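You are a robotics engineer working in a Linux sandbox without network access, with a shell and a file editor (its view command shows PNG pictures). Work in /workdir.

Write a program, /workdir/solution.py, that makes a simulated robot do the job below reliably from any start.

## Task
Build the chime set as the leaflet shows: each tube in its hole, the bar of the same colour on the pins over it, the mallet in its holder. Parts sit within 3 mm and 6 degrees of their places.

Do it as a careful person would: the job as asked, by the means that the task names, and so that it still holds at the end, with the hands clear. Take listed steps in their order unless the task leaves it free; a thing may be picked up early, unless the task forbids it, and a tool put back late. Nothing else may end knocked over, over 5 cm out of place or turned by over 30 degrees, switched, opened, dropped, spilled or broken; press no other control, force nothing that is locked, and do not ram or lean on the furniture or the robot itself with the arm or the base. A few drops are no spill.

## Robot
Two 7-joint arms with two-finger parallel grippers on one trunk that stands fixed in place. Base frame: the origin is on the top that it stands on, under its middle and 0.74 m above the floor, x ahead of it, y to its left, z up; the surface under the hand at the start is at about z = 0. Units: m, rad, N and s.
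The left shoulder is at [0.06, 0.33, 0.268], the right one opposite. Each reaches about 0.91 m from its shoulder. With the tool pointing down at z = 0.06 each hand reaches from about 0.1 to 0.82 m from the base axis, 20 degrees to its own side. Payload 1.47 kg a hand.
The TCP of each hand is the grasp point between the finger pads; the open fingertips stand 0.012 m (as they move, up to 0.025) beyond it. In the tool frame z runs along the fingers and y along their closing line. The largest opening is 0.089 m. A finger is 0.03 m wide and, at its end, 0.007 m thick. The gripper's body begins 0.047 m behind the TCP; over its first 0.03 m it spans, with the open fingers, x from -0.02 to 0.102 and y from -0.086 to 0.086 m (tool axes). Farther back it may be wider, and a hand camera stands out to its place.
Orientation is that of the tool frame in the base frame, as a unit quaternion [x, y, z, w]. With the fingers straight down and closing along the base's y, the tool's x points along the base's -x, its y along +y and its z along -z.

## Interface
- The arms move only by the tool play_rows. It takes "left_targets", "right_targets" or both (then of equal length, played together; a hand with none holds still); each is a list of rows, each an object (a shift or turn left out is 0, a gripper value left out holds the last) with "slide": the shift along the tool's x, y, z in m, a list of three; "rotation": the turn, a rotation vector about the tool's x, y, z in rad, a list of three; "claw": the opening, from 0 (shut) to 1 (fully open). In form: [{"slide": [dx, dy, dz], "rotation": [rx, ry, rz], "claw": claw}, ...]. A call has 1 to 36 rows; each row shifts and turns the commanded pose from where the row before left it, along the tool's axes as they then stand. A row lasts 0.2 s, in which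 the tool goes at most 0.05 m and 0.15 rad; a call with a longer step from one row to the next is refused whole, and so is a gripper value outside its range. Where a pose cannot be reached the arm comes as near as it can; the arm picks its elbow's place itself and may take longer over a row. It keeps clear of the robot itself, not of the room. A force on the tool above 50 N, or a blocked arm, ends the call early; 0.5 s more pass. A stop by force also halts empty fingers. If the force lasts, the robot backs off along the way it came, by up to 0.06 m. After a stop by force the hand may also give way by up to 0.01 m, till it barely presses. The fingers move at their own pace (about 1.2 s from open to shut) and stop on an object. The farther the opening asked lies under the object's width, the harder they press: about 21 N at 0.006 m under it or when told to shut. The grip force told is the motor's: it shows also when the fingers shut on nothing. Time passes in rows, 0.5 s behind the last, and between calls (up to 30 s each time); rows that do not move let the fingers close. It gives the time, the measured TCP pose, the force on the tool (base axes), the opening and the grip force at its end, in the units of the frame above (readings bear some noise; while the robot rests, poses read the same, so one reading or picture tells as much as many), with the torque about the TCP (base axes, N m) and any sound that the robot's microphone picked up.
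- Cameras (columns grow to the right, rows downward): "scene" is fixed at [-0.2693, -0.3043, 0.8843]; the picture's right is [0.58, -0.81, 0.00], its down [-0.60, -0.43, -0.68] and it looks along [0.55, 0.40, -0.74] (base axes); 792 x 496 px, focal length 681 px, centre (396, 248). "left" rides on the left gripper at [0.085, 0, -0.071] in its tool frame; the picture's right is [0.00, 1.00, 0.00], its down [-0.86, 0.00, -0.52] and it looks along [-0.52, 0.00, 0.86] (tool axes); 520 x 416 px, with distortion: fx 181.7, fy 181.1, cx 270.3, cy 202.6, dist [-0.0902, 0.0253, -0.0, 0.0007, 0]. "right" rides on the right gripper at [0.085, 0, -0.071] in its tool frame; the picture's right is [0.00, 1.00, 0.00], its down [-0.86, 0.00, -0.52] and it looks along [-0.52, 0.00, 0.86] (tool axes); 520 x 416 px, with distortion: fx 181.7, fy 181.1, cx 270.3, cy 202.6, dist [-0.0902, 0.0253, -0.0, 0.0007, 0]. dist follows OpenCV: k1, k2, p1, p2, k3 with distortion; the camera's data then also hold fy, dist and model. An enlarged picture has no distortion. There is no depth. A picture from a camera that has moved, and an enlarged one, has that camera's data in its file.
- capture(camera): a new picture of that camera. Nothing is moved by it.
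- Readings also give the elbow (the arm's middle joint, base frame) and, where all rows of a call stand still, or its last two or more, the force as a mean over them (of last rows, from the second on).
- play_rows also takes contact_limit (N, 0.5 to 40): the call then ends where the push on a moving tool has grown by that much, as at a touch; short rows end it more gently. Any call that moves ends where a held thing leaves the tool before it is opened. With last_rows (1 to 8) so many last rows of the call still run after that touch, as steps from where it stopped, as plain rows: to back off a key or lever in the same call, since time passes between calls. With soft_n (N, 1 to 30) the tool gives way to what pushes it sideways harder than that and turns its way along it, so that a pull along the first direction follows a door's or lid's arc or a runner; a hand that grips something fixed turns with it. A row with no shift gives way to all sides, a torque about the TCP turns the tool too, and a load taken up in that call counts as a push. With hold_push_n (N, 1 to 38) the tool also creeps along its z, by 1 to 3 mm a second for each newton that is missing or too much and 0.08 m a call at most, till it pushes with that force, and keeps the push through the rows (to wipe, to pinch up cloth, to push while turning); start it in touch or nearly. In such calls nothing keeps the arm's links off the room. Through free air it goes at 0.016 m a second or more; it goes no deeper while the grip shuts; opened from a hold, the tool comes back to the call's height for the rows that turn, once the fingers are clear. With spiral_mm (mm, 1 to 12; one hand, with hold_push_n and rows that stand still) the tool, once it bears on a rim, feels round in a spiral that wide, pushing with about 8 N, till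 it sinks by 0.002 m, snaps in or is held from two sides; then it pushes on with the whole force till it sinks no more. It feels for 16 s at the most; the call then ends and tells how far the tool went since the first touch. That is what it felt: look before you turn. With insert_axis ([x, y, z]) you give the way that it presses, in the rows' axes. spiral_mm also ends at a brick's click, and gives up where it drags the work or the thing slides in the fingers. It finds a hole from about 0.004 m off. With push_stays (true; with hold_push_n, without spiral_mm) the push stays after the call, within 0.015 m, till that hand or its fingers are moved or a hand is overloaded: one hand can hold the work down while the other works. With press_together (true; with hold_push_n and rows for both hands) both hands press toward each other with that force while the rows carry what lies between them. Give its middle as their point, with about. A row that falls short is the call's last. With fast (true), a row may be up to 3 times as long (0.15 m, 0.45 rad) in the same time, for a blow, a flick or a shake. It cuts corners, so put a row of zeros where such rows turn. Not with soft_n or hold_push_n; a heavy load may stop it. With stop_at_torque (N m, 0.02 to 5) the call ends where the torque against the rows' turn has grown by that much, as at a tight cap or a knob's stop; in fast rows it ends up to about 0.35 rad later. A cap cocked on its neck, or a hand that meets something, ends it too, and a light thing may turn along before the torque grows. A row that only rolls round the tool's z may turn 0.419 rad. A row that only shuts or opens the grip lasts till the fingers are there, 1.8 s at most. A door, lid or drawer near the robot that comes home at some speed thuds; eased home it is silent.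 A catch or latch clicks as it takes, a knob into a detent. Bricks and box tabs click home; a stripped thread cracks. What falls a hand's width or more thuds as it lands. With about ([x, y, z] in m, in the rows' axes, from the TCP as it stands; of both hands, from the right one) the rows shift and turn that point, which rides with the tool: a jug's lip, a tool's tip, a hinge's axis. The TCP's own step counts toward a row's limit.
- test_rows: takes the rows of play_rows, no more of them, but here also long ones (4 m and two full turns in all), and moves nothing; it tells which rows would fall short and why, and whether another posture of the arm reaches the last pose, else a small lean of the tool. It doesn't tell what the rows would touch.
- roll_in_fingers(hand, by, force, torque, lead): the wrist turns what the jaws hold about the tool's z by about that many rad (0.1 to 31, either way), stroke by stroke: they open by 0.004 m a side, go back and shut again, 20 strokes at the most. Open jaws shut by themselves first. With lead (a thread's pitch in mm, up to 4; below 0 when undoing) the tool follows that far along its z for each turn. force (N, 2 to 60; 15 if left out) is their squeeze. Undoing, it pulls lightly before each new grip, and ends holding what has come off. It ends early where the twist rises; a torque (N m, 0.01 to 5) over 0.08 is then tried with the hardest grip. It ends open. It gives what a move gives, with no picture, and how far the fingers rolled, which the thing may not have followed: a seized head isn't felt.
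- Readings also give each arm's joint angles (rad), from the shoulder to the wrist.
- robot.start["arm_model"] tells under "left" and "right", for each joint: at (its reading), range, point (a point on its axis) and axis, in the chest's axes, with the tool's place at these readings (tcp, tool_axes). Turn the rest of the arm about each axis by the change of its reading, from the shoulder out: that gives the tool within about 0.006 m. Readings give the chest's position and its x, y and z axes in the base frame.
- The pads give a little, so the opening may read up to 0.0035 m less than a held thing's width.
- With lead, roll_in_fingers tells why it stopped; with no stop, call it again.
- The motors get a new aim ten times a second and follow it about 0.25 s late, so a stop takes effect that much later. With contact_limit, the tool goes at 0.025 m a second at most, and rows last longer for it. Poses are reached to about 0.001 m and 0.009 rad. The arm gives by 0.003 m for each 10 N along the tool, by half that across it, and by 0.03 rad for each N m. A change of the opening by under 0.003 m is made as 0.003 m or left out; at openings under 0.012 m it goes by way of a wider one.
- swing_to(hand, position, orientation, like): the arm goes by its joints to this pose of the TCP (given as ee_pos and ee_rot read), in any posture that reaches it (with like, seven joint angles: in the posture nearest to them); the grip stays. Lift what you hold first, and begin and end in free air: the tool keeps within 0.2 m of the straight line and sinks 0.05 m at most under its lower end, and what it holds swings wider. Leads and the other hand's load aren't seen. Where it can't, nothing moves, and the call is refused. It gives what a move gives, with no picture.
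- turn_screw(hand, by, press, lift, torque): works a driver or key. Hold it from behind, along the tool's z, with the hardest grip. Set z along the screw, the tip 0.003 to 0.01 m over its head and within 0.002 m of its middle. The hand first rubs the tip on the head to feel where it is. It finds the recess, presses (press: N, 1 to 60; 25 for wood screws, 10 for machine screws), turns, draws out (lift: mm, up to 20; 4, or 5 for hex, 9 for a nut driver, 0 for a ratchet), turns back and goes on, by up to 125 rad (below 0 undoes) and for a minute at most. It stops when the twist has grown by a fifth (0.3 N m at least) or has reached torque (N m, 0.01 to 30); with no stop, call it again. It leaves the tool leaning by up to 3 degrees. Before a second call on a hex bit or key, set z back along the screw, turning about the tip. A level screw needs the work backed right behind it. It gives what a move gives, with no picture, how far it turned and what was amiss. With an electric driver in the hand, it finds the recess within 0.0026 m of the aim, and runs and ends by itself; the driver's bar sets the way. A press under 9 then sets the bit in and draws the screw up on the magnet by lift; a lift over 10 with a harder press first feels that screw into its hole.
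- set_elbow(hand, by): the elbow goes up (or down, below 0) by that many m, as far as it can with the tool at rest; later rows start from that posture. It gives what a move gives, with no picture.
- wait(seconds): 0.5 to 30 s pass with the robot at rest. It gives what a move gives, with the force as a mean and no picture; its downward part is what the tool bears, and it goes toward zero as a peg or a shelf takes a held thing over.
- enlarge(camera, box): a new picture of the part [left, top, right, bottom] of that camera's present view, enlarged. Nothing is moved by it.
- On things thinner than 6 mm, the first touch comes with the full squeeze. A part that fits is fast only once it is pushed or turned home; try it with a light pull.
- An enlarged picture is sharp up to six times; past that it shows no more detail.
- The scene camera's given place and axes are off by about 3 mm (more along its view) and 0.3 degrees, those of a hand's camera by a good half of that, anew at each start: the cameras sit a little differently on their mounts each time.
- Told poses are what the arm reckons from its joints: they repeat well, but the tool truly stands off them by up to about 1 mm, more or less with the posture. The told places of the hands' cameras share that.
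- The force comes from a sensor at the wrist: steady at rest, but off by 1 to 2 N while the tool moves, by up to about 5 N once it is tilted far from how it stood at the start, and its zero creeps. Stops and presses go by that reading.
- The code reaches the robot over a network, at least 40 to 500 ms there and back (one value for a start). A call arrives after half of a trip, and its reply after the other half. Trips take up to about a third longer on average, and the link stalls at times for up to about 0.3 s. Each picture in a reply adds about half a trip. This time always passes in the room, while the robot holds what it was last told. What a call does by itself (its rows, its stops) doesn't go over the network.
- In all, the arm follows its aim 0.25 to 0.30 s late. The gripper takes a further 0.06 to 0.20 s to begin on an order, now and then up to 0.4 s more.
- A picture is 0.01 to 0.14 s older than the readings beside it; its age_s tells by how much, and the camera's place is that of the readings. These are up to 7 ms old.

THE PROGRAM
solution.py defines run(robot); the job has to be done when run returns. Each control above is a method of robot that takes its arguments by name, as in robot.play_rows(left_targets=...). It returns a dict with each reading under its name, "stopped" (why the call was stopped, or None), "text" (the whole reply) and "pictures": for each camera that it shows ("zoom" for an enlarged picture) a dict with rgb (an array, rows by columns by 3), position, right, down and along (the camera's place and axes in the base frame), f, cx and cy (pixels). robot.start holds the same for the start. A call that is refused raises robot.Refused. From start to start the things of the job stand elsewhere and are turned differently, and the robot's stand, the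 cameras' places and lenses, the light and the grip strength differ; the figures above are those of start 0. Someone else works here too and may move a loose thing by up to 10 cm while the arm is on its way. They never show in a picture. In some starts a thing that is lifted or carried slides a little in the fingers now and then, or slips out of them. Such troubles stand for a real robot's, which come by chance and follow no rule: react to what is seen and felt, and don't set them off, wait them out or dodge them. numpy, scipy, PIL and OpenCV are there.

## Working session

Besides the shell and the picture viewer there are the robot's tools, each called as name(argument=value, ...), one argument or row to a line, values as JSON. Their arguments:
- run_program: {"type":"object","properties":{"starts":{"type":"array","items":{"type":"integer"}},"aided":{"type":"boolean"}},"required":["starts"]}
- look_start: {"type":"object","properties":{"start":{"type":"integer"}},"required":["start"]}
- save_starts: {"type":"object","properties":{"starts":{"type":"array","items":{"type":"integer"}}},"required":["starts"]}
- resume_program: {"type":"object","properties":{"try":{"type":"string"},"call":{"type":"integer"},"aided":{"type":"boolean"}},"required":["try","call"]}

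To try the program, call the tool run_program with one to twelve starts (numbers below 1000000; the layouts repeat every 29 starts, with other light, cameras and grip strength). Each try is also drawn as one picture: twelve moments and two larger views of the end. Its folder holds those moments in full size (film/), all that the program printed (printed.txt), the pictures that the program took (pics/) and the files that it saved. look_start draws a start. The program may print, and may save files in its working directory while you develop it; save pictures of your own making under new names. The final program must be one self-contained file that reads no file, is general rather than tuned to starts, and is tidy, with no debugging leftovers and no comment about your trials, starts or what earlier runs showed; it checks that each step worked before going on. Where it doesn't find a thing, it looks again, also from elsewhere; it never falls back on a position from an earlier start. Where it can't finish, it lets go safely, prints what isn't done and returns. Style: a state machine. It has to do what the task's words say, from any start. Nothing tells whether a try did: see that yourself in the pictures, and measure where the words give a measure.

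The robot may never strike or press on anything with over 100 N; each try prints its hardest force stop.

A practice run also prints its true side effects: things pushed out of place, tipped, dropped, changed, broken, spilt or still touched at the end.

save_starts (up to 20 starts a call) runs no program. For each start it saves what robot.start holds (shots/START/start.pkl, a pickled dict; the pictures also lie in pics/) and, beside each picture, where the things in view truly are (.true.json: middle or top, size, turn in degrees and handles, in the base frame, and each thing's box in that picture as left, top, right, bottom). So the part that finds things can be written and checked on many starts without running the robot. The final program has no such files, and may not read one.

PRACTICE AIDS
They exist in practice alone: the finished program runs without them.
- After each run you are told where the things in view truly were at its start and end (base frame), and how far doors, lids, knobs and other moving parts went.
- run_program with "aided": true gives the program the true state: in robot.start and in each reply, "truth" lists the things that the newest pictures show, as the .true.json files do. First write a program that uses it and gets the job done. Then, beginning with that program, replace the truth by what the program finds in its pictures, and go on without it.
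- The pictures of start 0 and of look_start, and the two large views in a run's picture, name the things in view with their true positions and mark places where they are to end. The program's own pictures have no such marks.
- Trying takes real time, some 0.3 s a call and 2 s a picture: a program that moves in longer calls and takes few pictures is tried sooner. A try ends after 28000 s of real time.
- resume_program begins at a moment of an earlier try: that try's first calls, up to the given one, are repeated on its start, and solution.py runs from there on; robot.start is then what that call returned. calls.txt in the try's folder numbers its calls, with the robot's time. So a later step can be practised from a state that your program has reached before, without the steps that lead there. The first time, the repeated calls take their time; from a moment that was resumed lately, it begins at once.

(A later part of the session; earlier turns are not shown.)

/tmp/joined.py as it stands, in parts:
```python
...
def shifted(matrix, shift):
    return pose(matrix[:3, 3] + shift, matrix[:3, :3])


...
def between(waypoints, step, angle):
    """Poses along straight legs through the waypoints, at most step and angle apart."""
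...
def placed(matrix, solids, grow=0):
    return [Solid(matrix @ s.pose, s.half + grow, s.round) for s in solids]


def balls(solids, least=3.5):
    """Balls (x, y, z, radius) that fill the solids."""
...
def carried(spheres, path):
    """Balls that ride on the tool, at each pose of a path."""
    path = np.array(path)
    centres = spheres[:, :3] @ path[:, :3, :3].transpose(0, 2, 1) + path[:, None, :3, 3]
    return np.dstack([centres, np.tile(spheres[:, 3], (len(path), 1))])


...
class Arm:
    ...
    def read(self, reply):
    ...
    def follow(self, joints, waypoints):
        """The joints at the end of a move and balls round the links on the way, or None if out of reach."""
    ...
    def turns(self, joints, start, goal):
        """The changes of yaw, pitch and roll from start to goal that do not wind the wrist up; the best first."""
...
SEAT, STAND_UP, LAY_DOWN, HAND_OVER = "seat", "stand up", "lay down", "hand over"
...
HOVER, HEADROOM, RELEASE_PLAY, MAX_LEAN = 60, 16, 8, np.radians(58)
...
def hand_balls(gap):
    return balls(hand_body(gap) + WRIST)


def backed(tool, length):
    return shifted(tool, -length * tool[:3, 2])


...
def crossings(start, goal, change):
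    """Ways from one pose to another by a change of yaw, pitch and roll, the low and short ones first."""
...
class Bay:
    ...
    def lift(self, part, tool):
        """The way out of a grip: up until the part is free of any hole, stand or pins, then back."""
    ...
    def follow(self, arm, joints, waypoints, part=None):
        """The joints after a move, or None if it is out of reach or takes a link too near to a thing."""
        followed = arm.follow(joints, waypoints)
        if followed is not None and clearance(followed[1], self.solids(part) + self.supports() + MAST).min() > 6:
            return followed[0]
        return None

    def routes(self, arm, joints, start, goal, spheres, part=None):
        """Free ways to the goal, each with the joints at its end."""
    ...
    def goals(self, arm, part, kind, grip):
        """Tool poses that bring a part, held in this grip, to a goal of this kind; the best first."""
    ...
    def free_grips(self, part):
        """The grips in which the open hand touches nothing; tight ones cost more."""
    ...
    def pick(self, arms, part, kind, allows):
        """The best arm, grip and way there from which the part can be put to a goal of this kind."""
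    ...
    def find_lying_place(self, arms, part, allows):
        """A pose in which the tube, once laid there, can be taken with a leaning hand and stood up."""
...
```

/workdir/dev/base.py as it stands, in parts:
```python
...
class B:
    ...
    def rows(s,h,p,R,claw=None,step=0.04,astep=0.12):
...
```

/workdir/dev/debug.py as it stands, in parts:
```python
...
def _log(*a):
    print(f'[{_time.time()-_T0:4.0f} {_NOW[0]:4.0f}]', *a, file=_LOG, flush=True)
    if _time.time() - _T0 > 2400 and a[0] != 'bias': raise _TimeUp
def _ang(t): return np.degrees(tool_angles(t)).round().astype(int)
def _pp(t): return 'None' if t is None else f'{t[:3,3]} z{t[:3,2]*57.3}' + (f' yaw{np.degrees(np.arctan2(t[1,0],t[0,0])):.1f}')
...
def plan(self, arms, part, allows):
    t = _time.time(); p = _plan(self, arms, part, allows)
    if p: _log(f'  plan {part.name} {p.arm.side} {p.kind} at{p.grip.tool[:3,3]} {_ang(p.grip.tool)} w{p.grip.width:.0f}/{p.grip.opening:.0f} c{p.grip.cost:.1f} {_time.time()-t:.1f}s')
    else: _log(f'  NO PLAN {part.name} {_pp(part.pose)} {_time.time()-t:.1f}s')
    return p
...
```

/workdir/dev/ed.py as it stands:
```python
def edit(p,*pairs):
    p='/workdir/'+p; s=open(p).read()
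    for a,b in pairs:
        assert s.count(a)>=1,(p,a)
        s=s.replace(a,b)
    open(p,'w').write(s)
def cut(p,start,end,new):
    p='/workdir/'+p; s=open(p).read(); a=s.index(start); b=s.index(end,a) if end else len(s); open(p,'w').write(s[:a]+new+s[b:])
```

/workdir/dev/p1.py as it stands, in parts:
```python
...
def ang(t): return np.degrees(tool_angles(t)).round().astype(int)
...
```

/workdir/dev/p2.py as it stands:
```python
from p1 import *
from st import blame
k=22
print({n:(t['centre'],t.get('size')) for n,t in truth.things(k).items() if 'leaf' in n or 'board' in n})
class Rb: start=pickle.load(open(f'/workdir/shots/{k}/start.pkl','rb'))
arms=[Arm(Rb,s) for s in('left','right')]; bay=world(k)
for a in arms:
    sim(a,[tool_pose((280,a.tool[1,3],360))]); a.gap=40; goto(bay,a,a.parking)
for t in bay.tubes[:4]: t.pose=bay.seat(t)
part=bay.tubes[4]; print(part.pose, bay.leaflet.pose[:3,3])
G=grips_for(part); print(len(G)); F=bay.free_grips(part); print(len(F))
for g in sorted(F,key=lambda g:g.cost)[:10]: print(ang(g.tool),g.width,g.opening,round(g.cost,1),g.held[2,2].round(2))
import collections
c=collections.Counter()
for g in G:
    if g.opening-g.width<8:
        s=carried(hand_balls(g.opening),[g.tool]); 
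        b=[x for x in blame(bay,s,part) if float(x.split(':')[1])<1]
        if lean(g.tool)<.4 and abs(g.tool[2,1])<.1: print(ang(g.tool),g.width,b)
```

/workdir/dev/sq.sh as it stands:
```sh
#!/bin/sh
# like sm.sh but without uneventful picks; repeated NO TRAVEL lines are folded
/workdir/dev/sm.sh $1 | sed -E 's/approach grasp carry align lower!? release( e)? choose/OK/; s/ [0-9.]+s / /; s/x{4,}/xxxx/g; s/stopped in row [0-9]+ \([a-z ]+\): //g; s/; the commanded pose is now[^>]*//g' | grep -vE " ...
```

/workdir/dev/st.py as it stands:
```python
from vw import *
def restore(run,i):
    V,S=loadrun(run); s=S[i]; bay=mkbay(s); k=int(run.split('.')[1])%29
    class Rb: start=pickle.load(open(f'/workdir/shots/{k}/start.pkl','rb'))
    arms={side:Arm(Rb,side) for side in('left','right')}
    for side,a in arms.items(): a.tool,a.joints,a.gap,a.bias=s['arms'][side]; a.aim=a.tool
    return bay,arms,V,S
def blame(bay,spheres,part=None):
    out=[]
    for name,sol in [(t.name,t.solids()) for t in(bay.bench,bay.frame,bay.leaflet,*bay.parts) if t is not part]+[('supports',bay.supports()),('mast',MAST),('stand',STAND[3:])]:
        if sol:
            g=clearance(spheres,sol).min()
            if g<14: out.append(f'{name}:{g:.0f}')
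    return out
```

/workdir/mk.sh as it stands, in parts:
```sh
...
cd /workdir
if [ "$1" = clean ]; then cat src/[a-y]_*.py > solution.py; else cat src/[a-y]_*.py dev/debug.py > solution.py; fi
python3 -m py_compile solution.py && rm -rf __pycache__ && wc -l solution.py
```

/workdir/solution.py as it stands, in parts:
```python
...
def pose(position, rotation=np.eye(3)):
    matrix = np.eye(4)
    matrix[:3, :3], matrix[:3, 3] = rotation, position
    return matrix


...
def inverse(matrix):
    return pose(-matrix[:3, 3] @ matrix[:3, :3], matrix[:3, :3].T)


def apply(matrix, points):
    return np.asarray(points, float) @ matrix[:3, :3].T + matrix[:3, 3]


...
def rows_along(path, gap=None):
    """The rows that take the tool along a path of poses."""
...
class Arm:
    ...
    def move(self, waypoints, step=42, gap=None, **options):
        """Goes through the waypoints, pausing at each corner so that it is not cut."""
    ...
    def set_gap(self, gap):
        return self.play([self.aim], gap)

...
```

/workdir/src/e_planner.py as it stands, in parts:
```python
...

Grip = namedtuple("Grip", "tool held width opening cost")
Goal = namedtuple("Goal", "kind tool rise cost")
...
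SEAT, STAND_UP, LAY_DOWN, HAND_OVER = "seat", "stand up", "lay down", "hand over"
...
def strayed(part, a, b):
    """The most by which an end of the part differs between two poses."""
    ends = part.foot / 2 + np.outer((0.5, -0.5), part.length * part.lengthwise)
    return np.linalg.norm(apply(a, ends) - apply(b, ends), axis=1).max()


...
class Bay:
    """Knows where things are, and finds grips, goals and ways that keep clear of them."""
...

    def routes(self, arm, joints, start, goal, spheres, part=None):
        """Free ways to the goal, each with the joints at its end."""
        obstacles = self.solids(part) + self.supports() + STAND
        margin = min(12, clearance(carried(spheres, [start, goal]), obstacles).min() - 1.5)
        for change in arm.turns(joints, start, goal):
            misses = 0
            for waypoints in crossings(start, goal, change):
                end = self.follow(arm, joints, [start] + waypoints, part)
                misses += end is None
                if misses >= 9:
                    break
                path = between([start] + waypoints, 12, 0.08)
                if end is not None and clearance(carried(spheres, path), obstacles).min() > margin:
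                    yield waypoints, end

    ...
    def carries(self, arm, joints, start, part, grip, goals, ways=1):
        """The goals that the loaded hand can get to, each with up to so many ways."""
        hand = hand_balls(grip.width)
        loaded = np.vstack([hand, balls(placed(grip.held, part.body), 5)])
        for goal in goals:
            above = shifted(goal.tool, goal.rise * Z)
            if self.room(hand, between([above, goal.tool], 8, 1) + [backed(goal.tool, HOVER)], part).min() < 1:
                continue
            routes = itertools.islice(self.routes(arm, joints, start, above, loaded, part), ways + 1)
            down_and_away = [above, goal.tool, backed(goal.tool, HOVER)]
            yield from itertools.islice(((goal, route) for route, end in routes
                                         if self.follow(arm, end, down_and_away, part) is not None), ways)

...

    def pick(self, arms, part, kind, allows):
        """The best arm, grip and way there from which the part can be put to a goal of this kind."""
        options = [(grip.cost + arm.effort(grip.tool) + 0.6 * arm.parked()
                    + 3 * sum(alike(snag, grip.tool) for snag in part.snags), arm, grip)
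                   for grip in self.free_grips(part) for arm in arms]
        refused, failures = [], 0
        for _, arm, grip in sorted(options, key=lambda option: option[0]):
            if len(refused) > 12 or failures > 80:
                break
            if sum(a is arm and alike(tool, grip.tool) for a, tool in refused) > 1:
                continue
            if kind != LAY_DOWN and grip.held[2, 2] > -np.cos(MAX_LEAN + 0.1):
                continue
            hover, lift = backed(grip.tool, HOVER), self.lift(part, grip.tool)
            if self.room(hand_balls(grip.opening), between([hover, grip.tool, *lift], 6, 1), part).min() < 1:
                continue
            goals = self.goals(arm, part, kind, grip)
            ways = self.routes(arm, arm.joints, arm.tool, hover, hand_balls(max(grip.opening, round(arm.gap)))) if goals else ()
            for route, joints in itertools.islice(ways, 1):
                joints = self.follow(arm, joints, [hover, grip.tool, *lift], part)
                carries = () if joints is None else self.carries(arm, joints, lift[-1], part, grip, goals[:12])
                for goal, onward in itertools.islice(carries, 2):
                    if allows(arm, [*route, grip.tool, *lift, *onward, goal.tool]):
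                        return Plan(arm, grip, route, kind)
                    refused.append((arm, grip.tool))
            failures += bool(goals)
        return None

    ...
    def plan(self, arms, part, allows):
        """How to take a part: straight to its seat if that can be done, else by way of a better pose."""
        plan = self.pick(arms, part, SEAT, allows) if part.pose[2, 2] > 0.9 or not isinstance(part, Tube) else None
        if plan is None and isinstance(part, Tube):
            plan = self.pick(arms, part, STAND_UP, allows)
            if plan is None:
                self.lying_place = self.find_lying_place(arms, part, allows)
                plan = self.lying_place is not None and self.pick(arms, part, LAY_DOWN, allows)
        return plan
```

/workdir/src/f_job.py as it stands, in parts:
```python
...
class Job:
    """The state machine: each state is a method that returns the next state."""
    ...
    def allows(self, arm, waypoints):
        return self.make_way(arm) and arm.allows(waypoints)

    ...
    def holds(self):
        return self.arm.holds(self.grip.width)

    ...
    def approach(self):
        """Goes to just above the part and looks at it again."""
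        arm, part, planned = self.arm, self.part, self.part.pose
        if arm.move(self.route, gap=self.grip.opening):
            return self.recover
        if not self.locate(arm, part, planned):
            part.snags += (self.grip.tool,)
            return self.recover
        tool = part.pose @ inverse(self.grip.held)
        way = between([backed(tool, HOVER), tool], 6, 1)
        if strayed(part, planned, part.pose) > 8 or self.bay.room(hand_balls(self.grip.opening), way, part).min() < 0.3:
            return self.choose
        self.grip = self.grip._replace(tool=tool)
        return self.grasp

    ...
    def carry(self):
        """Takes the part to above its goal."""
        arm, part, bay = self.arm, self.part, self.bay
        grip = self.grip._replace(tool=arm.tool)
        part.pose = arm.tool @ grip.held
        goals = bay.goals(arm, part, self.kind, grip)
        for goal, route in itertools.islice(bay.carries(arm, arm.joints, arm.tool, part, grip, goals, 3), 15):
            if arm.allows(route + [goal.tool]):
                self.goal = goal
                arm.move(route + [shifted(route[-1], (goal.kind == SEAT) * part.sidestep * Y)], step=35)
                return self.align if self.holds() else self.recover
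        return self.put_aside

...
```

```bash
cd /workdir/dev; cat > p3.py <<'E'
exec(open('p2.py').read().split('G=grips_for')[0])
F=sorted(bay.free_grips(part),key=lambda g:g.cost); a=arms[1]
bay.lying_place=bay.find_lying_place(arms,part,lambda a,w:True)
for g in (F[1],F[7]):
  hover=backed(g.tool,HOVER); lift=bay.lift(part,g.tool)
  r=next(bay.routes(a,a.joints,a.tool,hover,hand_balls(44)),None); print(r is not None)
  if r is None: continue
  j=bay.follow(a,r[1],[hover,g.tool,*lift],part); print(j)
  goal=bay.goals(a,part,LAY_DOWN,g)[0]; above=shifted(goal.tool,goal.rise*Z)
  loaded=np.vstack([hand_balls(g.width),balls(placed(g.held,part.body),5)])
  print(goal.tool[:3,3],ang(goal.tool),blame(bay,carried(loaded,[lift[-1]]),part),blame(bay,carried(loaded,[above]),part))
  for ch in a.turns(j,lift[-1],above):
    print(np.degrees(ch))
    for w in itertools.islice(crossings(lift[-1],above,ch),0,45,4):
      f=a.follow(j,[lift[-1]]+w)
      print(w[0][:3,3].round(),f and f[0].round(1), f and blame(bay,f[1]), blame(bay,carried(loaded,between([lift[-1]]+w,12,.08)),part))
print(bay.pick(arms,part,LAY_DOWN,lambda a,w:True) is not None)
E
python3 p3.py | tail -n +6
```

```text
False
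True
[ 0.8  -0.01 -0.39  2.63  0.92  0.48 -1.23]
[ 215.   -116.08   48.63] [90 20  0] ['mallet:11'] []
[-133.92    0.53   15.88]
[ 406. -140.   71.] None None ['mallet:-14']
[ 406. -140.   71.] [-0.3 -0.9  1.5  2.6  0.7  1.1  2. ] ['stand:-28'] ['mallet:-27']
[ 406. -140.   71.] [-0.3 -0.9  1.5  2.7  0.7  1.1  2. ] ['stand:-55'] ['mallet:-27']
[ 406. -140.  101.] [-0.3 -0.8  1.5  2.7  0.7  1.1  2.1] ['stand:-29'] ['mallet:-18']
[ 404. -154.  101.] [-0.3 -0.8  1.4  2.7  0.7  1.1  2.1] ['stand:-47'] ['mallet:-28']
[ 404. -153.  141.] [-0.3 -0.6  1.4  2.7  0.5  1.   2.2] [] ['mallet:-1']
[ 406. -140.  141.] [-0.3 -0.8  1.5  2.7  0.7  1.1  2. ] ['stand:-19'] ['mallet:4']
[ 400. -196.  191.] [-0.3 -0.7  1.4  2.7  0.6  1.1  2.1] [] ['mallet:2']
[ 403. -162.  191.] [-0.3 -0.9  1.5  2.6  0.8  1.2  2. ] [] ['mallet:3']
[ 406. -140.  251.] [-0.3 -0.7  1.4  2.7  0.6  1.   2.1] [] ['mallet:4']
[ 397. -223.  251.] [-0.4 -1.2  1.5  2.6  1.   1.4  1.8] ['mast:13'] ['mallet:2']
[ 402. -173.  251.] [-0.4 -1.3  1.5  2.6  1.   1.4  1.8] [] ['mallet:3']
False
```

```bash
cd /workdir; cat > /tmp/e3.py <<'E'
import sys; sys.path.insert(0,'/workdir/dev')
from ed import *
edit('src/e_planner.py',
('''Grip = namedtuple("Grip", "tool held width opening cost")''','''WIDE, NARROW = 12, 2.5  # margins to keep on the way
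Grip = namedtuple("Grip", "tool held width opening cost margin", defaults=[WIDE])'''),
('''goal, spheres, part=None):
        """Free ways''','''goal, spheres, part=None, margin=WIDE):
        """Free ways'''),
('margin = min(12, clearance','margin = min(margin, clearance'),
('above, loaded, part), ways + 1)','above, loaded, part, grip.margin), ways + 1)'),
('def pick(self, arms, part, kind, allows):','def pick(self, arms, part, kind, allows, margin=WIDE):'),
('''for snag in part.snags), arm, grip)''','''for snag in part.snags), arm, grip._replace(margin=margin))'''),
('''            ways = self.routes(arm, arm.joints, arm.tool, hover, hand_balls(max(grip.opening, round(arm.gap)))) if goals else ()
''','''            hand = hand_balls(max(grip.opening, round(arm.gap)))
            ways = self.routes(arm, arm.joints, arm.tool, hover, hand, None, margin) if goals else ()
'''))
cut('src/e_planner.py','''        plan = self.pick(arms, part, SEAT, allows) if''',None,'''        kinds = [SEAT]
        if isinstance(part, Tube):
            kinds = [SEAT, STAND_UP, LAY_DOWN][0 if part.pose[2, 2] > 0.9 else 1:]
        for margin, kind in itertools.product((WIDE, NARROW), kinds):
            if kind == LAY_DOWN and margin == WIDE:
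                self.lying_place = self.find_lying_place(arms, part, allows)
            plan = (kind != LAY_DOWN or self.lying_place is not None) and self.pick(arms, part, kind, allows, margin)
            if plan:
                return plan
        return None


''')
edit('src/f_job.py',('arm.move(self.route, gap=self.grip.opening)','arm.move(self.route, 15 + 2 * self.grip.margin, self.grip.opening)'),
('part.sidestep * Y)], step=35)','part.sidestep * Y)], 11 + 2 * grip.margin)'))
edit('dev/debug.py',("c{p.grip.cost:.1f}","c{p.grip.cost:.1f} m{p.grip.margin}"))
E
python3 /tmp/e3.py; cd dev; python3 p1.py 22 22 22 2>&1 | head -4| cut -c1-200; cd ..; cat dev/sm.sh
cat > dev/slip.py <<'E'


# ---- emulated slips (development only)
import random as _random
_SLIP = dict(Bar=.45, Tube=.3, Mallet=.5)
_carry = Job.carry
def carry(self):
    part, arm = self.part, self.arm
    if not hasattr(self, 'rng'): self.rng = _random.Random(int(self.robot.start['left_ee_pos'][0] * 1e4) + _SEED)
    if self.kind == SEAT and not hasattr(part, 'slipped'):
        part.slipped = True
        if self.rng.random() < _SLIP[type(part).__name__]:
            grip = self.grip._replace(tool=arm.tool); part.pose = arm.tool @ grip.held; bay = self.bay
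            goal, route = next(bay.carries(arm, arm.joints, arm.tool, part, grip, bay.goals(arm, part, SEAT, grip)), (None, None))
            if route and arm.allows(route):
                path = between([arm.aim] + route + [shifted(route[-1], part.sidestep * Y)], 35, 0.14)[1:]
                k = self.rng.randint(min(3, len(path)), len(path)); rows = rows_along([arm.aim] + path + [path[-1]] * 2)[:36]
                for r in rows[k - 1:k + 1]: r['claw'] = (grip.width + 12) / 89
                arm.aim = None; arm.read(self.robot.play_rows(**{arm.side + '_targets': rows})); arm.set_gap(0)
                _log('  EMULATED SLIP', part.name, k, len(path), path[k - 1][:3, 3])
                if not self.holds(): return self.recover
    return _carry(self)
Job.carry = carry
_SEED = 0
E
cat >> dev/debug.py <<'E'
_lettering = lettering
def lettering(view, bar):
    r = _lettering(view, bar)
    if r < 1.7: _log(f'  LETTER {bar.name} {r:.2f}')
    return r
_hunt = Job.hunt
def hunt(self, part, near):
    _log('  HUNT', part.name, near); r = _hunt(self, part, near)
    T = [t for t in self.robot.capture(camera='scene').get('truth') or [] if part.name.split()[-1] in t['name'] and part.pose is not None]
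    T = sorted(T, key=lambda t: np.linalg.norm(1000 * np.array(t['centre']) - apply(part.pose, part.foot / 2)))[:1]
    _log('  HUNTED', part.name, None if part.pose is None else _pp(inverse(self.bay.bench.pose) @ part.pose), [(1000 * np.array(t['centre']) - apply(part.pose, part.foot / 2), t['tilt']) for t in T], [p.name for p in r]); return r
Job.hunt = hunt
_verify = Bay.verify
def verify(self, views, part, guess):
    m = _verify(self, views, part, guess); _log(f'  VERIFY v{views[0].number} n{len(views)} {part.name} q{m.quality:.2f}', '' if m.pose is None else f'{strayed(part, guess, m.pose):.0f}'); return m
Bay.verify = verify
E
sed -i 's/> 2400 and/> 5000 and/' dev/debug.py
cat src/[a-y]_*.py dev/debug.py dev/slip.py > solution.py; python3 -m pyflakes solution.py 2>/dev/null | head
```

```text
start 22
  blue tube    right lay down at[ 416. -117.   35.] [48 -5 15] w30/42 gap5.3 c4.1 -> [ 215. -130.   48.] [-90  -5   0] h72 q[ 0.7  0.2 -0.2  2.4  0.6  0.6  2.3] 12.9s
  blue tube    right stand up at[ 215. -145.   44.] [ 90 -25   0] w30/42 gap10.0 c0.9 -> [ 199. -126.   54.] [180  60   0] h80 q[ 1.  -0.5 -0.1  3.2  1.1  0.2  1.4] 1.3s
  blue tube    right seat     at[ 215. -126.   65.] [-120    0    0] w30/42 gap10.0 c0.0 -> [285.  49. 116.] [-165    0    0] h186 q[ 2.  -1.  -1.3  2.9 -1.1  1.1  0.7] 0.5s
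#!/bin/sh
# condensed log: states on one line per pick, with notable events
grep -vE "^\[[ 0-9]*\] +(fit|goal)" $1/log.txt | awk '
/ play /{ if ($0 ~ /stopped/ && $0 !~ /as much as was asked/) {sub(/.*q\[[^]]*\] /,""); printf " <%s>", substr($0,1,90)} else if ($0 ~ /stopped/) printf "!"; next}
/ plan | NO PLAN|NO TRAVEL/{printf "\n%s", substr($0,1,125); next}
/NOT ALLOWED/{printf "x"; next}
/elbow/{printf " e"; next}
/^\[[ 0-9]*\] [A-Z_]+/{sub(/^\[[ 0-9]*\] /,""); printf " %s", tolower($1); next}
END{print ""}'
```

run_program(
  starts=[8,10,12,22],
  aided=true,
)

```text
start 8: the program ran to its end; ended at 954 s after 536 calls; force stops 0; side effects: none; picture: runs/018_start8/film.png
truly, at the start (base frame, m): resonator tube middle [0.167, -0.065, 0.038], turned -15.0 degrees; chime bar middle [0.285, 0.457, 0.025], turned -90.0 degrees; resonator tube middle [0.356, -0.042, 0.045], turned 61.0 degrees; chime bar middle [0.285, 0.369, 0.025], turned -90.0 degrees; resonator tube middle [0.266, -0.238, 0.029], turned -17.0 degrees; chime bar middle [0.285, 0.545, 0.025], turned -90.0 degrees; resonator tube middle [0.401, -0.121, 0.024], turned -43.0 degrees; chime bar middle [0.285, 0.413, 0.025], turned -90.0 degrees; resonator tube middle [0.256, -0.03, 0.033], turned 18.0 degrees; chime bar middle [0.285, 0.501, 0.025], turned -90.0 degrees; chime mallet middle [0.34, -0.17, 0.101], turned -90.0 degrees; sliding door middle [0.54, 0.169, 0.301], slid to 0.97 (shut 0.0, open 0.97); chime set leaflet middle [0.456, 0.18, 0.149], turned -90.0 degrees; chime frame middle [0.285, 0.177, 0.064], turned -90.0 degrees; chime work board middle [0.285, 0.18, 0.026], turned -90.0 degrees
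truly, at the end (base frame, m): resonator tube middle [0.286, 0.278, 0.061], turned -86.0 degrees; chime bar middle [0.285, 0.277, 0.107], turned -90.0 degrees; resonator tube middle [0.285, 0.233, 0.065], turned 1.0 degrees; chime bar middle [0.285, 0.233, 0.107], turned -90.0 degrees; resonator tube middle [0.285, 0.188, 0.069], turned -52.0 degrees; chime bar middle [0.285, 0.188, 0.107], turned -90.0 degrees; resonator tube middle [0.285, 0.143, 0.074], turned -27.0 degrees; chime bar middle [0.285, 0.144, 0.107], turned -90.0 degrees; resonator tube middle [0.286, 0.099, 0.077], turned -74.0 degrees; chime bar middle [0.286, 0.074, 0.095], turned -90.0 degrees; chime mallet middle [0.335, 0.039, 0.146], turned -120.0 degrees; chime frame middle [0.285, 0.177, 0.064], turned -90.0 degrees; sliding door middle [0.54, 0.169, 0.301], slid to 0.97 (shut 0.0, open 0.97); chime set leaflet middle [0.456, 0.18, 0.149], turned -90.0 degrees; chime work board middle [0.285, 0.18, 0.026], turned -90.0 degrees
truly, parts that move: sliding door slides from 0 (shut) to 970 (open) mm: 970 at the start, 970 to 970 on the way, 970 at the end
Not in place: blue bar.

start 10: the program ran to its end; ended at 446 s after 324 calls; force stops 0; side effects: none; picture: runs/018_start10/film.png
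truly, at the start (base frame, m): resonator tube middle [0.206, -0.106, 0.05], turned 80.0 degrees; chime bar middle [0.285, 0.407, 0.025], turned -90.0 degrees; resonator tube middle [0.331, -0.083, 0.045], turned -14.0 degrees; chime bar middle [0.285, 0.319, 0.025], turned -90.0 degrees; resonator tube middle [0.163, -0.165, 0.029], turned 20.0 degrees; chime bar middle [0.285, 0.495, 0.025], turned -90.0 degrees; resonator tube middle [0.402, -0.211, 0.024], turned -168.0 degrees; chime bar middle [0.285, 0.363, 0.025], turned -90.0 degrees; resonator tube middle [0.318, -0.179, 0.033], turned -84.0 degrees; chime bar middle [0.285, 0.451, 0.025], turned -90.0 degrees; chime mallet middle [0.34, -0.22, 0.101], turned -90.0 degrees; sliding door middle [0.54, 0.119, 0.301], slid to 0.97 (shut 0.0, open 0.97); chime set leaflet middle [0.456, 0.13, 0.149], turned -90.0 degrees; chime frame middle [0.285, 0.127, 0.064], turned -90.0 degrees; chime work board middle [0.285, 0.13, 0.026], turned -90.0 degrees
truly, at the end (base frame, m): resonator tube middle [0.285, 0.228, 0.061], turned 66.0 degrees; chime bar middle [0.285, 0.227, 0.107], turned -90.0 degrees; resonator tube middle [0.285, 0.184, 0.065], turned -60.0 degrees; chime bar middle [0.285, 0.183, 0.107], turned -90.0 degrees; resonator tube middle [0.285, 0.137, 0.069], turned -33.0 degrees; chime bar middle [0.285, 0.138, 0.107], turned -90.0 degrees; resonator tube middle [0.285, 0.093, 0.074], turned -93.0 degrees; chime bar middle [0.285, 0.093, 0.107], turned -90.0 degrees; resonator tube middle [0.284, 0.048, 0.077], turned 2.0 degrees; chime bar middle [0.285, 0.048, 0.107], turned -90.0 degrees; chime mallet middle [0.333, -0.01, 0.146], turned -105.0 degrees; chime frame middle [0.285, 0.127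, 0.064], turned -90.0 degrees; sliding door middle [0.54, 0.119, 0.301], slid to 0.97 (shut 0.0, open 0.97); chime set leaflet middle [0.456, 0.13, 0.149], turned -90.0 degrees
truly, parts that move: sliding door slides from 0 (shut) to 970 (open) mm: 970 at the start, 970 to 970 on the way, 970 at the end
The chime set is built.

start 12: the program ran to its end; ended at 2458 s after 1387 calls; force stops 0; side effects: chime tube g on the floor; picture: runs/018_start12/film.png
truly, at the start (base frame, m): resonator tube middle [0.154, -0.129, 0.038], turned 116.0 degrees; chime bar middle [0.285, 0.407, 0.025], turned -90.0 degrees; resonator tube middle [0.335, -0.07, 0.045], turned -90.0 degrees; chime bar middle [0.285, 0.319, 0.025], turned -90.0 degrees; resonator tube middle [0.187, -0.282, 0.029], turned 34.0 degrees; chime bar middle [0.285, 0.495, 0.025], turned -90.0 degrees; resonator tube middle [0.403, -0.223, 0.024], turned -70.0 degrees; chime bar middle [0.285, 0.363, 0.025], turned -90.0 degrees; resonator tube middle [0.35, -0.162, 0.033], turned 89.0 degrees; chime bar middle [0.285, 0.451, 0.025], turned -90.0 degrees; chime mallet middle [0.34, -0.22, 0.101], turned -90.0 degrees; sliding door middle [0.54, 0.119, 0.301], slid to 0.97 (shut 0.0, open 0.97); chime set leaflet middle [0.456, 0.13, 0.149], turned -90.0 degrees; chime frame middle [0.285, 0.127, 0.064], turned -90.0 degrees; chime work board middle [0.285, 0.13, 0.026], turned -90.0 degrees
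truly, at the end (base frame, m): resonator tube middle [0.286, 0.224, 0.061], turned 99.0 degrees; chime bar middle [0.285, 0.224, 0.107], turned -90.0 degrees; resonator tube middle [0.286, 0.18, 0.065], turned -137.0 degrees; chime bar middle [0.285, 0.316, 0.025], turned -90.0 degrees; resonator tube middle [0.286, 0.135, 0.069], turned 35.0 degrees; chime bar middle [0.285, 0.134, 0.107], turned -90.0 degrees; resonator tube middle [0.042, -1.146, -0.726], turned -110.0 degrees; chime bar middle [0.286, 0.359, 0.025], turned -90.0 degrees; resonator tube middle [0.286, 0.044, 0.077], turned 9.0 degrees; chime bar middle [0.285, 0.044, 0.107], turned -90.0 degrees; chime mallet middle [0.305, -0.09, 0.02], turned 114.0 degrees; chime frame middle [0.285, 0.123, 0.064], turned -90.0 degrees; sliding door middle [0.54, 0.119, 0.301], slid to 0.97 (shut 0.0, open 0.97); chime set leaflet middle [0.456, 0.13, 0.149], turned -90.0 degrees
truly, parts that move: sliding door slides from 0 (shut) to 970 (open) mm: 970 at the start, 970 to 970 on the way, 970 at the end
Not in place: green tube, orange bar, green bar, mallet.

start 22: the program ran to its end; ended at 885 s after 539 calls; force stops 0; side effects: none; picture: runs/018_start22/film.png
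truly, at the start (base frame, m): resonator tube middle [0.229, -0.108, 0.05], turned 8.0 degrees; chime bar middle [0.285, 0.407, 0.025], turned -90.0 degrees; resonator tube middle [0.335, -0.07, 0.045], turned -90.0 degrees; chime bar middle [0.285, 0.319, 0.025], turned -90.0 degrees; resonator tube middle [0.25, -0.263, 0.041], turned -4.0 degrees; chime bar middle [0.285, 0.495, 0.025], turned -90.0 degrees; resonator tube middle [0.299, -0.134, 0.036], turned 87.0 degrees; chime bar middle [0.285, 0.363, 0.025], turned -90.0 degrees; resonator tube middle [0.409, -0.116, 0.014], turned 138.0 degrees; chime bar middle [0.285, 0.451, 0.025], turned -90.0 degrees; chime mallet middle [0.34, -0.22, 0.101], turned -90.0 degrees; sliding door middle [0.54, 0.119, 0.301], slid to 0.97 (shut 0.0, open 0.97); chime set leaflet middle [0.456, 0.13, 0.149], turned -90.0 degrees; chime frame middle [0.285, 0.127, 0.064], turned -90.0 degrees; chime work board middle [0.285, 0.13, 0.026], turned -90.0 degrees
truly, at the end (base frame, m): resonator tube middle [0.285, 0.227, 0.061], turned -19.0 degrees; chime bar middle [0.285, 0.227, 0.107], turned 90.0 degrees; resonator tube middle [0.285, 0.184, 0.065], turned -135.0 degrees; chime bar middle [0.284, 0.183, 0.107], turned -90.0 degrees; resonator tube middle [0.286, 0.138, 0.069], turned 15.0 degrees; chime bar middle [0.285, 0.138, 0.107], turned -91.0 degrees; resonator tube middle [0.286, 0.093, 0.074], turned 56.0 degrees; chime bar middle [0.285, 0.093, 0.107], turned -90.0 degrees; resonator tube middle [0.285, 0.048, 0.077], turned 180.0 degrees; chime bar middle [0.288, 0.291, 0.02], turned -90.0 degrees; chime mallet middle [0.333, -0.009, 0.146], turned -105.0 degrees; chime frame middle [0.285, 0.127, 0.064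], turned -90.0 degrees; sliding door middle [0.54, 0.119, 0.301], slid to 0.97 (shut 0.0, open 0.97)
truly, parts that move: sliding door slides from 0 (shut) to 970 (open) mm: 970 at the start, 970 to 970 on the way, 970 at the end
Not in place: blue bar.
```

```bash
cd /workdir; cat > dev/sm.sh <<'E'
#!/bin/sh
grep -vE "^\[[ 0-9]*\] +(fit|goal)" $1/log.txt | awk '
/ play /{ if ($0 ~ /stopped/ && $0 !~ /as much as was asked/) {sub(/.*q\[[^]]*\] /,""); printf " <%s>", substr($0,1,90)} else if ($0 ~ /stopped/) printf "!"; next}
/ HUNT /{next}
/ VERIFY | LETTER |EMULATED/{sub(/^\[[ 0-9]*\] +/,""); printf " {%s}", $0; next}
/ plan | NO PLAN|NO TRAVEL|HUNTED/{gsub(/array|  +/," "); printf "\n%s", substr($0,1,150); next}
/NOT ALLOWED/{printf "x"; next}
/elbow/{next}
/^\[[ 0-9]*\] [A-Z_]+/{sub(/^\[[ 0-9]*\] /,""); printf " %s", tolower($1); next}
END{print ""}'
E
for k in 8 10 22; do echo == $k; dev/sq.sh runs/018_start$k | cut -c1-250 | head -30; done
```

```text
== 8
 find_frame survey choose
[ 63 62] plan blue tube right seat at[254.7 -29.3 64.9] [-120 0 0] w30/42 c0.0 m12 approach grasp carry {EMULATED SLIP blue tube 5 12 [261.6   2.4 185.5]} recover {VERIFY v26 n4 blue tube q0.91 3}
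[ 125 129] HUNTED blue tube [ -22.1 -183.3 54.1] z[ 0.1 0. 57.3] yaw0.1 [( ([ 1.3, -0.4, -0.1]), 0)] [] choose
[ 263 303] NO PLAN orange bar [284.9 370.1 27. ] z[ 0. 0.1 57.3] yaw0.1 3.6s
[ 269 314] plan green bar left seat at[284.8 414.1 44.6] [-180 0 0] w26/38 c1.7 m12 approach grasp carry <the held thing left the tool> recover {VERIFY v50 n4 green bar q0.91 129}
[ 322 368] HUNTED green bar [ -0.2 224.6 26.6] z[-0.1 0. 57.3] yaw6.0 [( ([ 0. , -1.3, 0.9]), 0)] [] choose
[ 324 368] plan orange bar left seat at[353.4 374.6 42.4] [ 0 0 -14] w26/38 c7.5 m12 approach grasp carry {EMULATED SLIP orange bar 5 9 [353.4 323.8 152.6]} recover {VERIFY v59 n4 orange bar q0.94 1}
[ 380 433] HUNTED orange bar [ 12.4 192.8 28.5] z[ 3.9 -1.2 57.2] yaw176.8 [( ([ 0.6, -0.5, -0. ]), 176)] [] choose
[ 382 433] NO PLAN orange bar [296.6 381.5 28.5] z[ 3.9 -1.2 57.2] yaw176.7 1.6s
[ 420 474] plan orange bar left seat at[297.3 385.6 44. ] [177 -4 13] w26/38 c2.3 m12 approach choose
[ 425 479] plan orange bar left seat at[284.5 382.8 45.2] [-179 -4 13] w26/38 c3.3 m12 approach choose
[ 429 482] plan orange bar left seat at[296.8 383.6 42.3] [-178 0 16] w26/38 c2.6 m12 approach grasp carry align {LETTER orange bar 1.11} carry align hand_over carry align lower release choose
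[ 500 556] plan red bar left seat at[284.7 458.1 44.7] [-180 0 0] w26/38 c1.6 m12 approach grasp carry {EMULATED SLIP red bar 7 10 [284.3 338.4 155.1]} recover {VERIFY v80 n4 red bar q0.93 158}
[ 578 626] HUNTED red bar [ 0.9 168.8 26.8] z[-0.1 0.2 57.3] yaw-2.5 [( ([-0.1, -0.5, 0.7]), 0)] [] choose
[ 580 626] NO PLAN red bar [285.1 357.5 26.8] z[-0.1 0.2 57.3] yaw-2.6 2.2s
[ 582 626] plan blue bar left seat at[284.6 502.1 44.6] [-180 0 0] w26/38 c1.6 m12 approach grasp carry {EMULATED SLIP blue bar 16 16 [284.5  76.7 155.1]} recover {VERIFY v89 n4 blue bar q0.94 1}
[ 648 692] HUNTED blue bar [ -0.1 -115.3 97.2] z[ -0.1 -29.7 49. ] yaw-179.7 [( ([ 0.2, -0.6, -0.1]), 32)] [] choose
[ 649 692] NO PLAN blue bar [283.8 73.3 97.2] z[ -0.1 -29.7 49. ] yaw-179.8 1.0s
[ 808 809] HUNTED blue bar [ 1.5 -115.3 97.1] z[ -0. -30.4 48.6] yaw-179.8 [( ([ 0.6, -0.7, 0. ]), 31)] [] choose
[ 810 809] NO PLAN blue bar [285.4 73.3 97.1] z[ -0.1 -30.4 48.6] yaw-179.9 {VERIFY v113 n4 blue bar q0.95 0}
[ 860 850] HUNTED blue bar [ 1.5 -115.4 96.8] z[ -0. -29.3 49.2] yaw-179.8 [( ([ 0.6, -0.5, 0.3]), 31)] [] choose
[ 861 850] NO PLAN blue bar [285.4 73.3 96.8] z[ -0.1 -29.3 49.2] yaw-179.8 {VERIFY v121 n4 blue bar q0.97 2}
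[ 913 893] HUNTED blue bar [ 1.5 -115.4 97.1] z[ -0.1 -28.8 49.6] yaw-179.8 [( ([ 0.6, -0.5, 0.1]), 31)] [] choose
[ 920 908] plan mallet right seat at[ 338.4 -169.3 186.2] [-150 0 0] w24/36 c0.0 m12 approach grasp carry align lower nestle release choose check finish
== 10
 find_frame survey choose
[ 175 194] NO PLAN orange bar [285.6 318.9 27. ] z[-0.1 -0.1 57.3] yaw-0.0 1.8s
[ 204 233] plan orange bar left seat at[285.6 323.2 42.4] [180 0 14] w26/38 c4.3 m12 approach grasp carry {EMULATED SLIP orange bar 3 9 [285.5 330.5 152.6]} recover {VERIFY v45 n4 orange bar q0.87 1}
[ 260 286] HUNTED orange bar [ 1.1 210.3 26.8] z[ 0. -0.1 57.3] yaw171.2 [( ([-0.8, 0.1, 0.7]), 0)] [] choose
[ 369 407] plan mallet right seat at[ 341. -219.6 186.2] [-165 0 0] w24/36 c0.0 m12 approach grasp carry align lower nestle release choose check finish
== 22
 find_frame survey choose
[ 174 196] plan blue tube right lay down at[ 392.6 -134.5 32.8] [-145 5 -15] w25/37 c5.5 m12 OKxx
[ 204 238] plan blue tube left stand up at[ 211.4 -147.4 44.5] [ 89 -25 0] w30/42 c0.9 m12 OK
[ 259 301] NO PLAN orange bar [284.8 317.5 27. ] z[ 0. 0.1 57.3] yaw0.1 1.6s
[ 312 360] plan red bar left seat at[284.6 405.6 44.7] [-180 0 0] w26/38 c1.6 m12 approach grasp carry {EMULATED SLIP red bar 9 10 [283.6 227.1 154.9]} recover {VERIFY v55 n4 red bar q0.86 1}
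[ 368 416] HUNTED red bar [ -2.1 129.4 94.9] z[ 0.1 -0.5 57.3] yaw179.7 [( ([0.8, 0.9, 0.6]), 180)] [] choose
[ 370 416] plan red bar left seat at[262.2 268.3 111.7] [180 0 6] w26/33 c4.4 m12 approach grasp carry align {LETTER red bar 1.38} lower release choose
[ 402 454] plan blue bar left seat at[284.5 449.6 44.6] [-180 0 0] w26/38 c1.7 m12 approach grasp carry {EMULATED SLIP blue bar 8 16 [283.9 281.6 154.8]} recover {VERIFY v68 n4 blue bar q0.40 11} {VERIFY v72 n4 blue bar q0.33 11} {VERIFY v76 n4 blue 
[ 580 611] HUNTED blue bar [ 2.6 153.2 22.2] z[ -0. -26.1 51. ] yaw-180.0 [( ([1.2, 1. , 0. ]), 28)] [] choose
[ 581 611] plan yellow bar left seat at[284.4 493.7 44.7] [-180 0 0] w26/38 c0.0 m12 approach grasp carry {EMULATED SLIP yellow bar 8 15 [284.1 331.1 154.8]} recover {VERIFY v93 n4 yellow bar q0.88 142}
[ 642 679] HUNTED yellow bar [ 0.7 195. 27.3] z[-0. -0.2 57.3] yaw-0.1 [( ([1.2, 1.4, 0.2]), 0)] [] choose
[ 676 711] NO PLAN blue bar [286.8 289.8 22.2] z[ 0. -26.1 51. ] yaw-179.8 {VERIFY v105 n4 blue bar q0.95 1}
[ 732 751] HUNTED blue bar [ 2.7 153. 22.2] z[ -0. -27. 50.5] yaw-179.9 [( ([1.1, 0.2, 0. ]), 28)] [] choose
[ 734 751] NO PLAN blue bar [286.9 289.6 22.2] z[ 0.1 -27. 50.5] yaw-179.7 {VERIFY v113 n4 blue bar q0.93 1}
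[ 784 788] HUNTED blue bar [ 2.5 153. 22.4] z[ -0.1 -26.1 51. ] yaw-179.9 [( ([ 1.3, 0.2, -0.2]), 28)] [] choose
[ 786 788] NO PLAN blue bar [286.7 289.6 22.4] z[ -0. -26.1 51. ] yaw-179.7 {VERIFY v121 n4 blue bar q0.95 0}
[ 833 826] HUNTED blue bar [ 2.6 153.1 22.1] z[ 0. -26.6 50.7] yaw-180.0 [( ([1.2, 0.2, 0.1]), 28)] [] choose
[ 840 838] plan mallet right seat at[ 340. -221.8 186.2] [-165 0 0] w24/36 c0.0 m12 approach grasp carry align lower nestle release choose check finish
```

```bash
cd /workdir; dev/sq.sh runs/018_start12 | cut -c1-250 | head -40
```

```text
 find_frame survey choose
[ 101 108] plan blue tube right seat at[ 353.5 -160.8 64.9] [-165 -15 0] w30/42 c0.5 m12 approach grasp carry {EMULATED SLIP blue tube 12 14 [260.   48.3 185.3]} recover {VERIFY v32 n4 blue tube q0.81 1}
[ 160 166] HUNTED blue tube [ 17. -95.6 102.3] z[ 56. -11.2 5.1] yaw-11.3 [( ([-0.8, -0.9, -1.4]), 86)] [] choose
[ 166 166] plan blue tube right stand up at[285.8 46.4 115.8] [169 -25 0] w25/37 c5.2 m12 approach grasp recover {VERIFY v41 n4 blue tube q0.83 1}
[ 219 229] HUNTED blue tube [ 17. -94.1 102.4] z[56.2 -9.8 4.9] yaw62.4 [( ([-1.8, -1. , -1.6]), 86)] [] choose
[ 224 229] plan blue tube right stand up at[312.2 42.9 118. ] [-10 25 0] w30/37 c4.8 m12 OK
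[ 276 300] plan green tube right seat at[ 404.5 -222.3 58.9] [-150 0 0] w30/42 c0.1 m12 approach grasp carry {EMULATED SLIP green tube 5 20 [ 403.6 -222.7  250.8]} recover {VERIFY v56 n4 green tube q0.26 38} {VERIFY v60 n4 green tube q0.44 32} {VERIF
[ 657 619] HUNTED green tube [ 62.2 225.5 16.9] z[ 55.4 0.5 -14.5] yaw179.4 [( ([ -38.4, -136.9, 38. ]), 0)] [] choosexx
[ 721 668] plan green tube left lay down at[309.8 363.7 48. ] [-179 0 0] w25/37 c3.0 m12 approach recover {VERIFY v104 n4 green tube q0.63 1}
[ 831 731] HUNTED green tube [ 62.6 225.4 18. ] z[ 55.9 0.3 -12.8] yaw179.8 [( ([ -38.7, -136.9, 37.6]), 0)] [] choose
[ 837 731] plan green tube left lay down at[309.6 363.7 47.9] [-180 2 0] w25/37 c3.1 m12 approach recover {VERIFY v113 n4 green tube q0.58 49} {VERIFY v117 n4 green tube q0.43 29} {VERIFY v121 n4 green tube q0.41 21} {VERIFY v129 n4 green tube q0.61 
[1076 896] HUNTED green tube [ 62. 225.6 16.2] z[ 55.3 0.6 -14.9] yaw154.3 [( ([ -38.2, -137. , 38.6]), 0)] [] choosexxxx
[1104 907] plan green tube left lay down at[308.7 363.8 49.8] [-179 -23 0] w25/37 c4.2 m12 approach recover {VERIFY v138 n4 green tube q0.64 1}
[1198 971] HUNTED green tube [ 62.8 225.6 17.8] z[ 55.9 0.4 -12.7] yaw179.8 [( ([ -38.9, -137. , 37.8]), 0)] [] choosexxxx
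[1216 982] plan green tube left lay down at[309.7 363.9 47.7] [-179 2 0] w25/37 c3.1 m12 approach recover {VERIFY v147 n4 green tube q0.63 1}
[1306 1042] HUNTED green tube [ 62.7 225.7 18.3] z[ 56. 0.7 -12.2] yaw179.7 [( ([ -38.7, -137.1, 37.5]), 0)] [] choosexxxx
[1324 1053] plan green tube left lay down at[309.4 363.8 47.9] [-179 3 0] w25/37 c3.1 m12 approach recover {VERIFY v156 n4 green tube q0.66 0}
[1428 1118] HUNTED green tube [ 62.5 225.5 17.7] z[ 55.8 0.6 -13.1] yaw179.8 [( ([ -38.6, -136.9, 37.8]), 0)] [] choosexxxx
[1462 1130] plan green tube left lay down at[308.2 363.7 50. ] [-179 -21 0] w25/37 c4.1 m12 approach recover {VERIFY v165 n4 green tube q0.63 1}
[1561 1198] HUNTED green tube [ 62. 225.5 16.9] z[ 55.3 0.4 -15. ] yaw179.5 [( ([ -38.3, -137. , 37.8]), 0)] [] choosexxxx
[1599 1210] plan green tube left lay down at[308.7 363.8 50.5] [-179 -23 0] w25/37 c4.2 m12 approach recover {VERIFY v174 n4 green tube q0.60 2}
[1701 1281] HUNTED green tube [ 61.7 225.8 16.3] z[ 55.2 0.8 -15.5] yaw179.4 [( ([ -38. , -137. , 38.2]), 0)] [] choosexxxx
[1740 1293] plan green tube left lay down at[308.8 363.7 50.3] [-179 -23 0] w25/37 c4.2 m12 approach recover {VERIFY v183 n4 green tube q0.62 2}
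[1844 1367] HUNTED green tube [ 62.8 225.5 18. ] z[ 56. 0.3 -12. ] yaw179.1 [( ([ -38.8, -137. , 37.9]), 0)] [] choosexxxx
[1882 1381] plan green tube left lay down at[309.5 363.8 47.4] [-180 3 0] w25/37 c3.2 m12 approach recover {VERIFY v192 n4 green tube q0.63 1}
[1974 1458] HUNTED green tube [ 62.6 225.5 17.6] z[ 55.8 0.4 -12.9] yaw-163.7 [( ([ -38.7, -136.9, 38.1]), 0)] [] choose
[1975 1458] NO PLAN orange bar [286.7 319.3 27. ] z[-0. 0.1 57.3] yaw0.2 1.2s
[1977 1458] plan red bar left seat at[286.4 407.3 44.7] [-180 0 0] w26/38 c1.7 m12 approach grasp carry align {LETTER red bar 1.66} lower release choose
[2120 1590] HUNTED orange bar [ 0.8 181.2 27.2] z[-0.1 -0.2 57.3] yaw0.0 [( ([-1.4, -0.7, 0.3]), 0)] [] choose
[2122 1590] NO PLAN orange bar [286.4 319.7 27.2] z[-0.1 -0.2 57.3] yaw0.2 {VERIFY v220 n4 orange bar q0.89 149}
[2165 1629] HUNTED orange bar [ 0.9 181.3 27.1] z[-0.1 0.2 57.3] yaw0.0 [( ([-1.5, -0.8, 0.4]), 0)] [] choose
[2167 1629] NO PLAN orange bar [286.5 319.8 27.1] z[-0.1 0.2 57.3] yaw0.2 {VERIFY v228 n4 orange bar q0.89 149}
[2205 1663] HUNTED orange bar [ 0.8 181.2 27.1] z[-0. -0. 57.3] yaw-0.0 [( ([-1.4, -0.7, 0.4]), 0)] [] choose
[2207 1663] NO PLAN orange bar [286.4 319.7 27.1] z[-0. -0. 57.3] yaw0.1 {VERIFY v236 n4 orange bar q0.88 149}
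[2244 1698] HUNTED orange bar [ 0.7 181. 27.2] z[-0.1 0.1 57.3] yaw-0.0 [( ([-1.4, -0.5, 0.3]), 0)] [] choose
[2246 1704] plan mallet right seat at[ 340.7 -219.3 186.2] [-165 0 0] w24/36 c0.0 m12 approach grasp carry {EMULATED SLIP mallet 8 8 [336.3 -32.3 280.5]} recover {VERIFY v245 n4 mallet q0.82 3}
[2313 1760] HUNTED mallet [ 49.1 -332.5 23.9] z[ -0. -57.2 2.5] yaw-90.1 [( ([-1. , -6.6, -0.3]), 87)] [] choose
[2314 1760] plan mallet right seat at[ 336.2 -194.8 47.4] [-90 27 0] w24/36 c4.4 m12 approach grasp carry align lower! align lower! align lower! align lower! align lower! align lower! align lower! align lower! align put_aside! recover {VERIFY v262 n4
[2444 1905] HUNTED mallet [-237.3 -270.2 12.6] z[-57.1 -1.8 -4. ] yaw6.1 [( ([-6.9, -1.4, -4.3]), 92)] [] choose
[2444 1905] plan mallet right seat at[ 43.2 -132.7 30.2] [ 2 -34 0] w24/36 c1.2 m12 approach grasp carry align lower! align lower! align lower! align lower! align lower! align lower! align lower! align lower! align put_aside! recover {VERIFY v279 n4 
```

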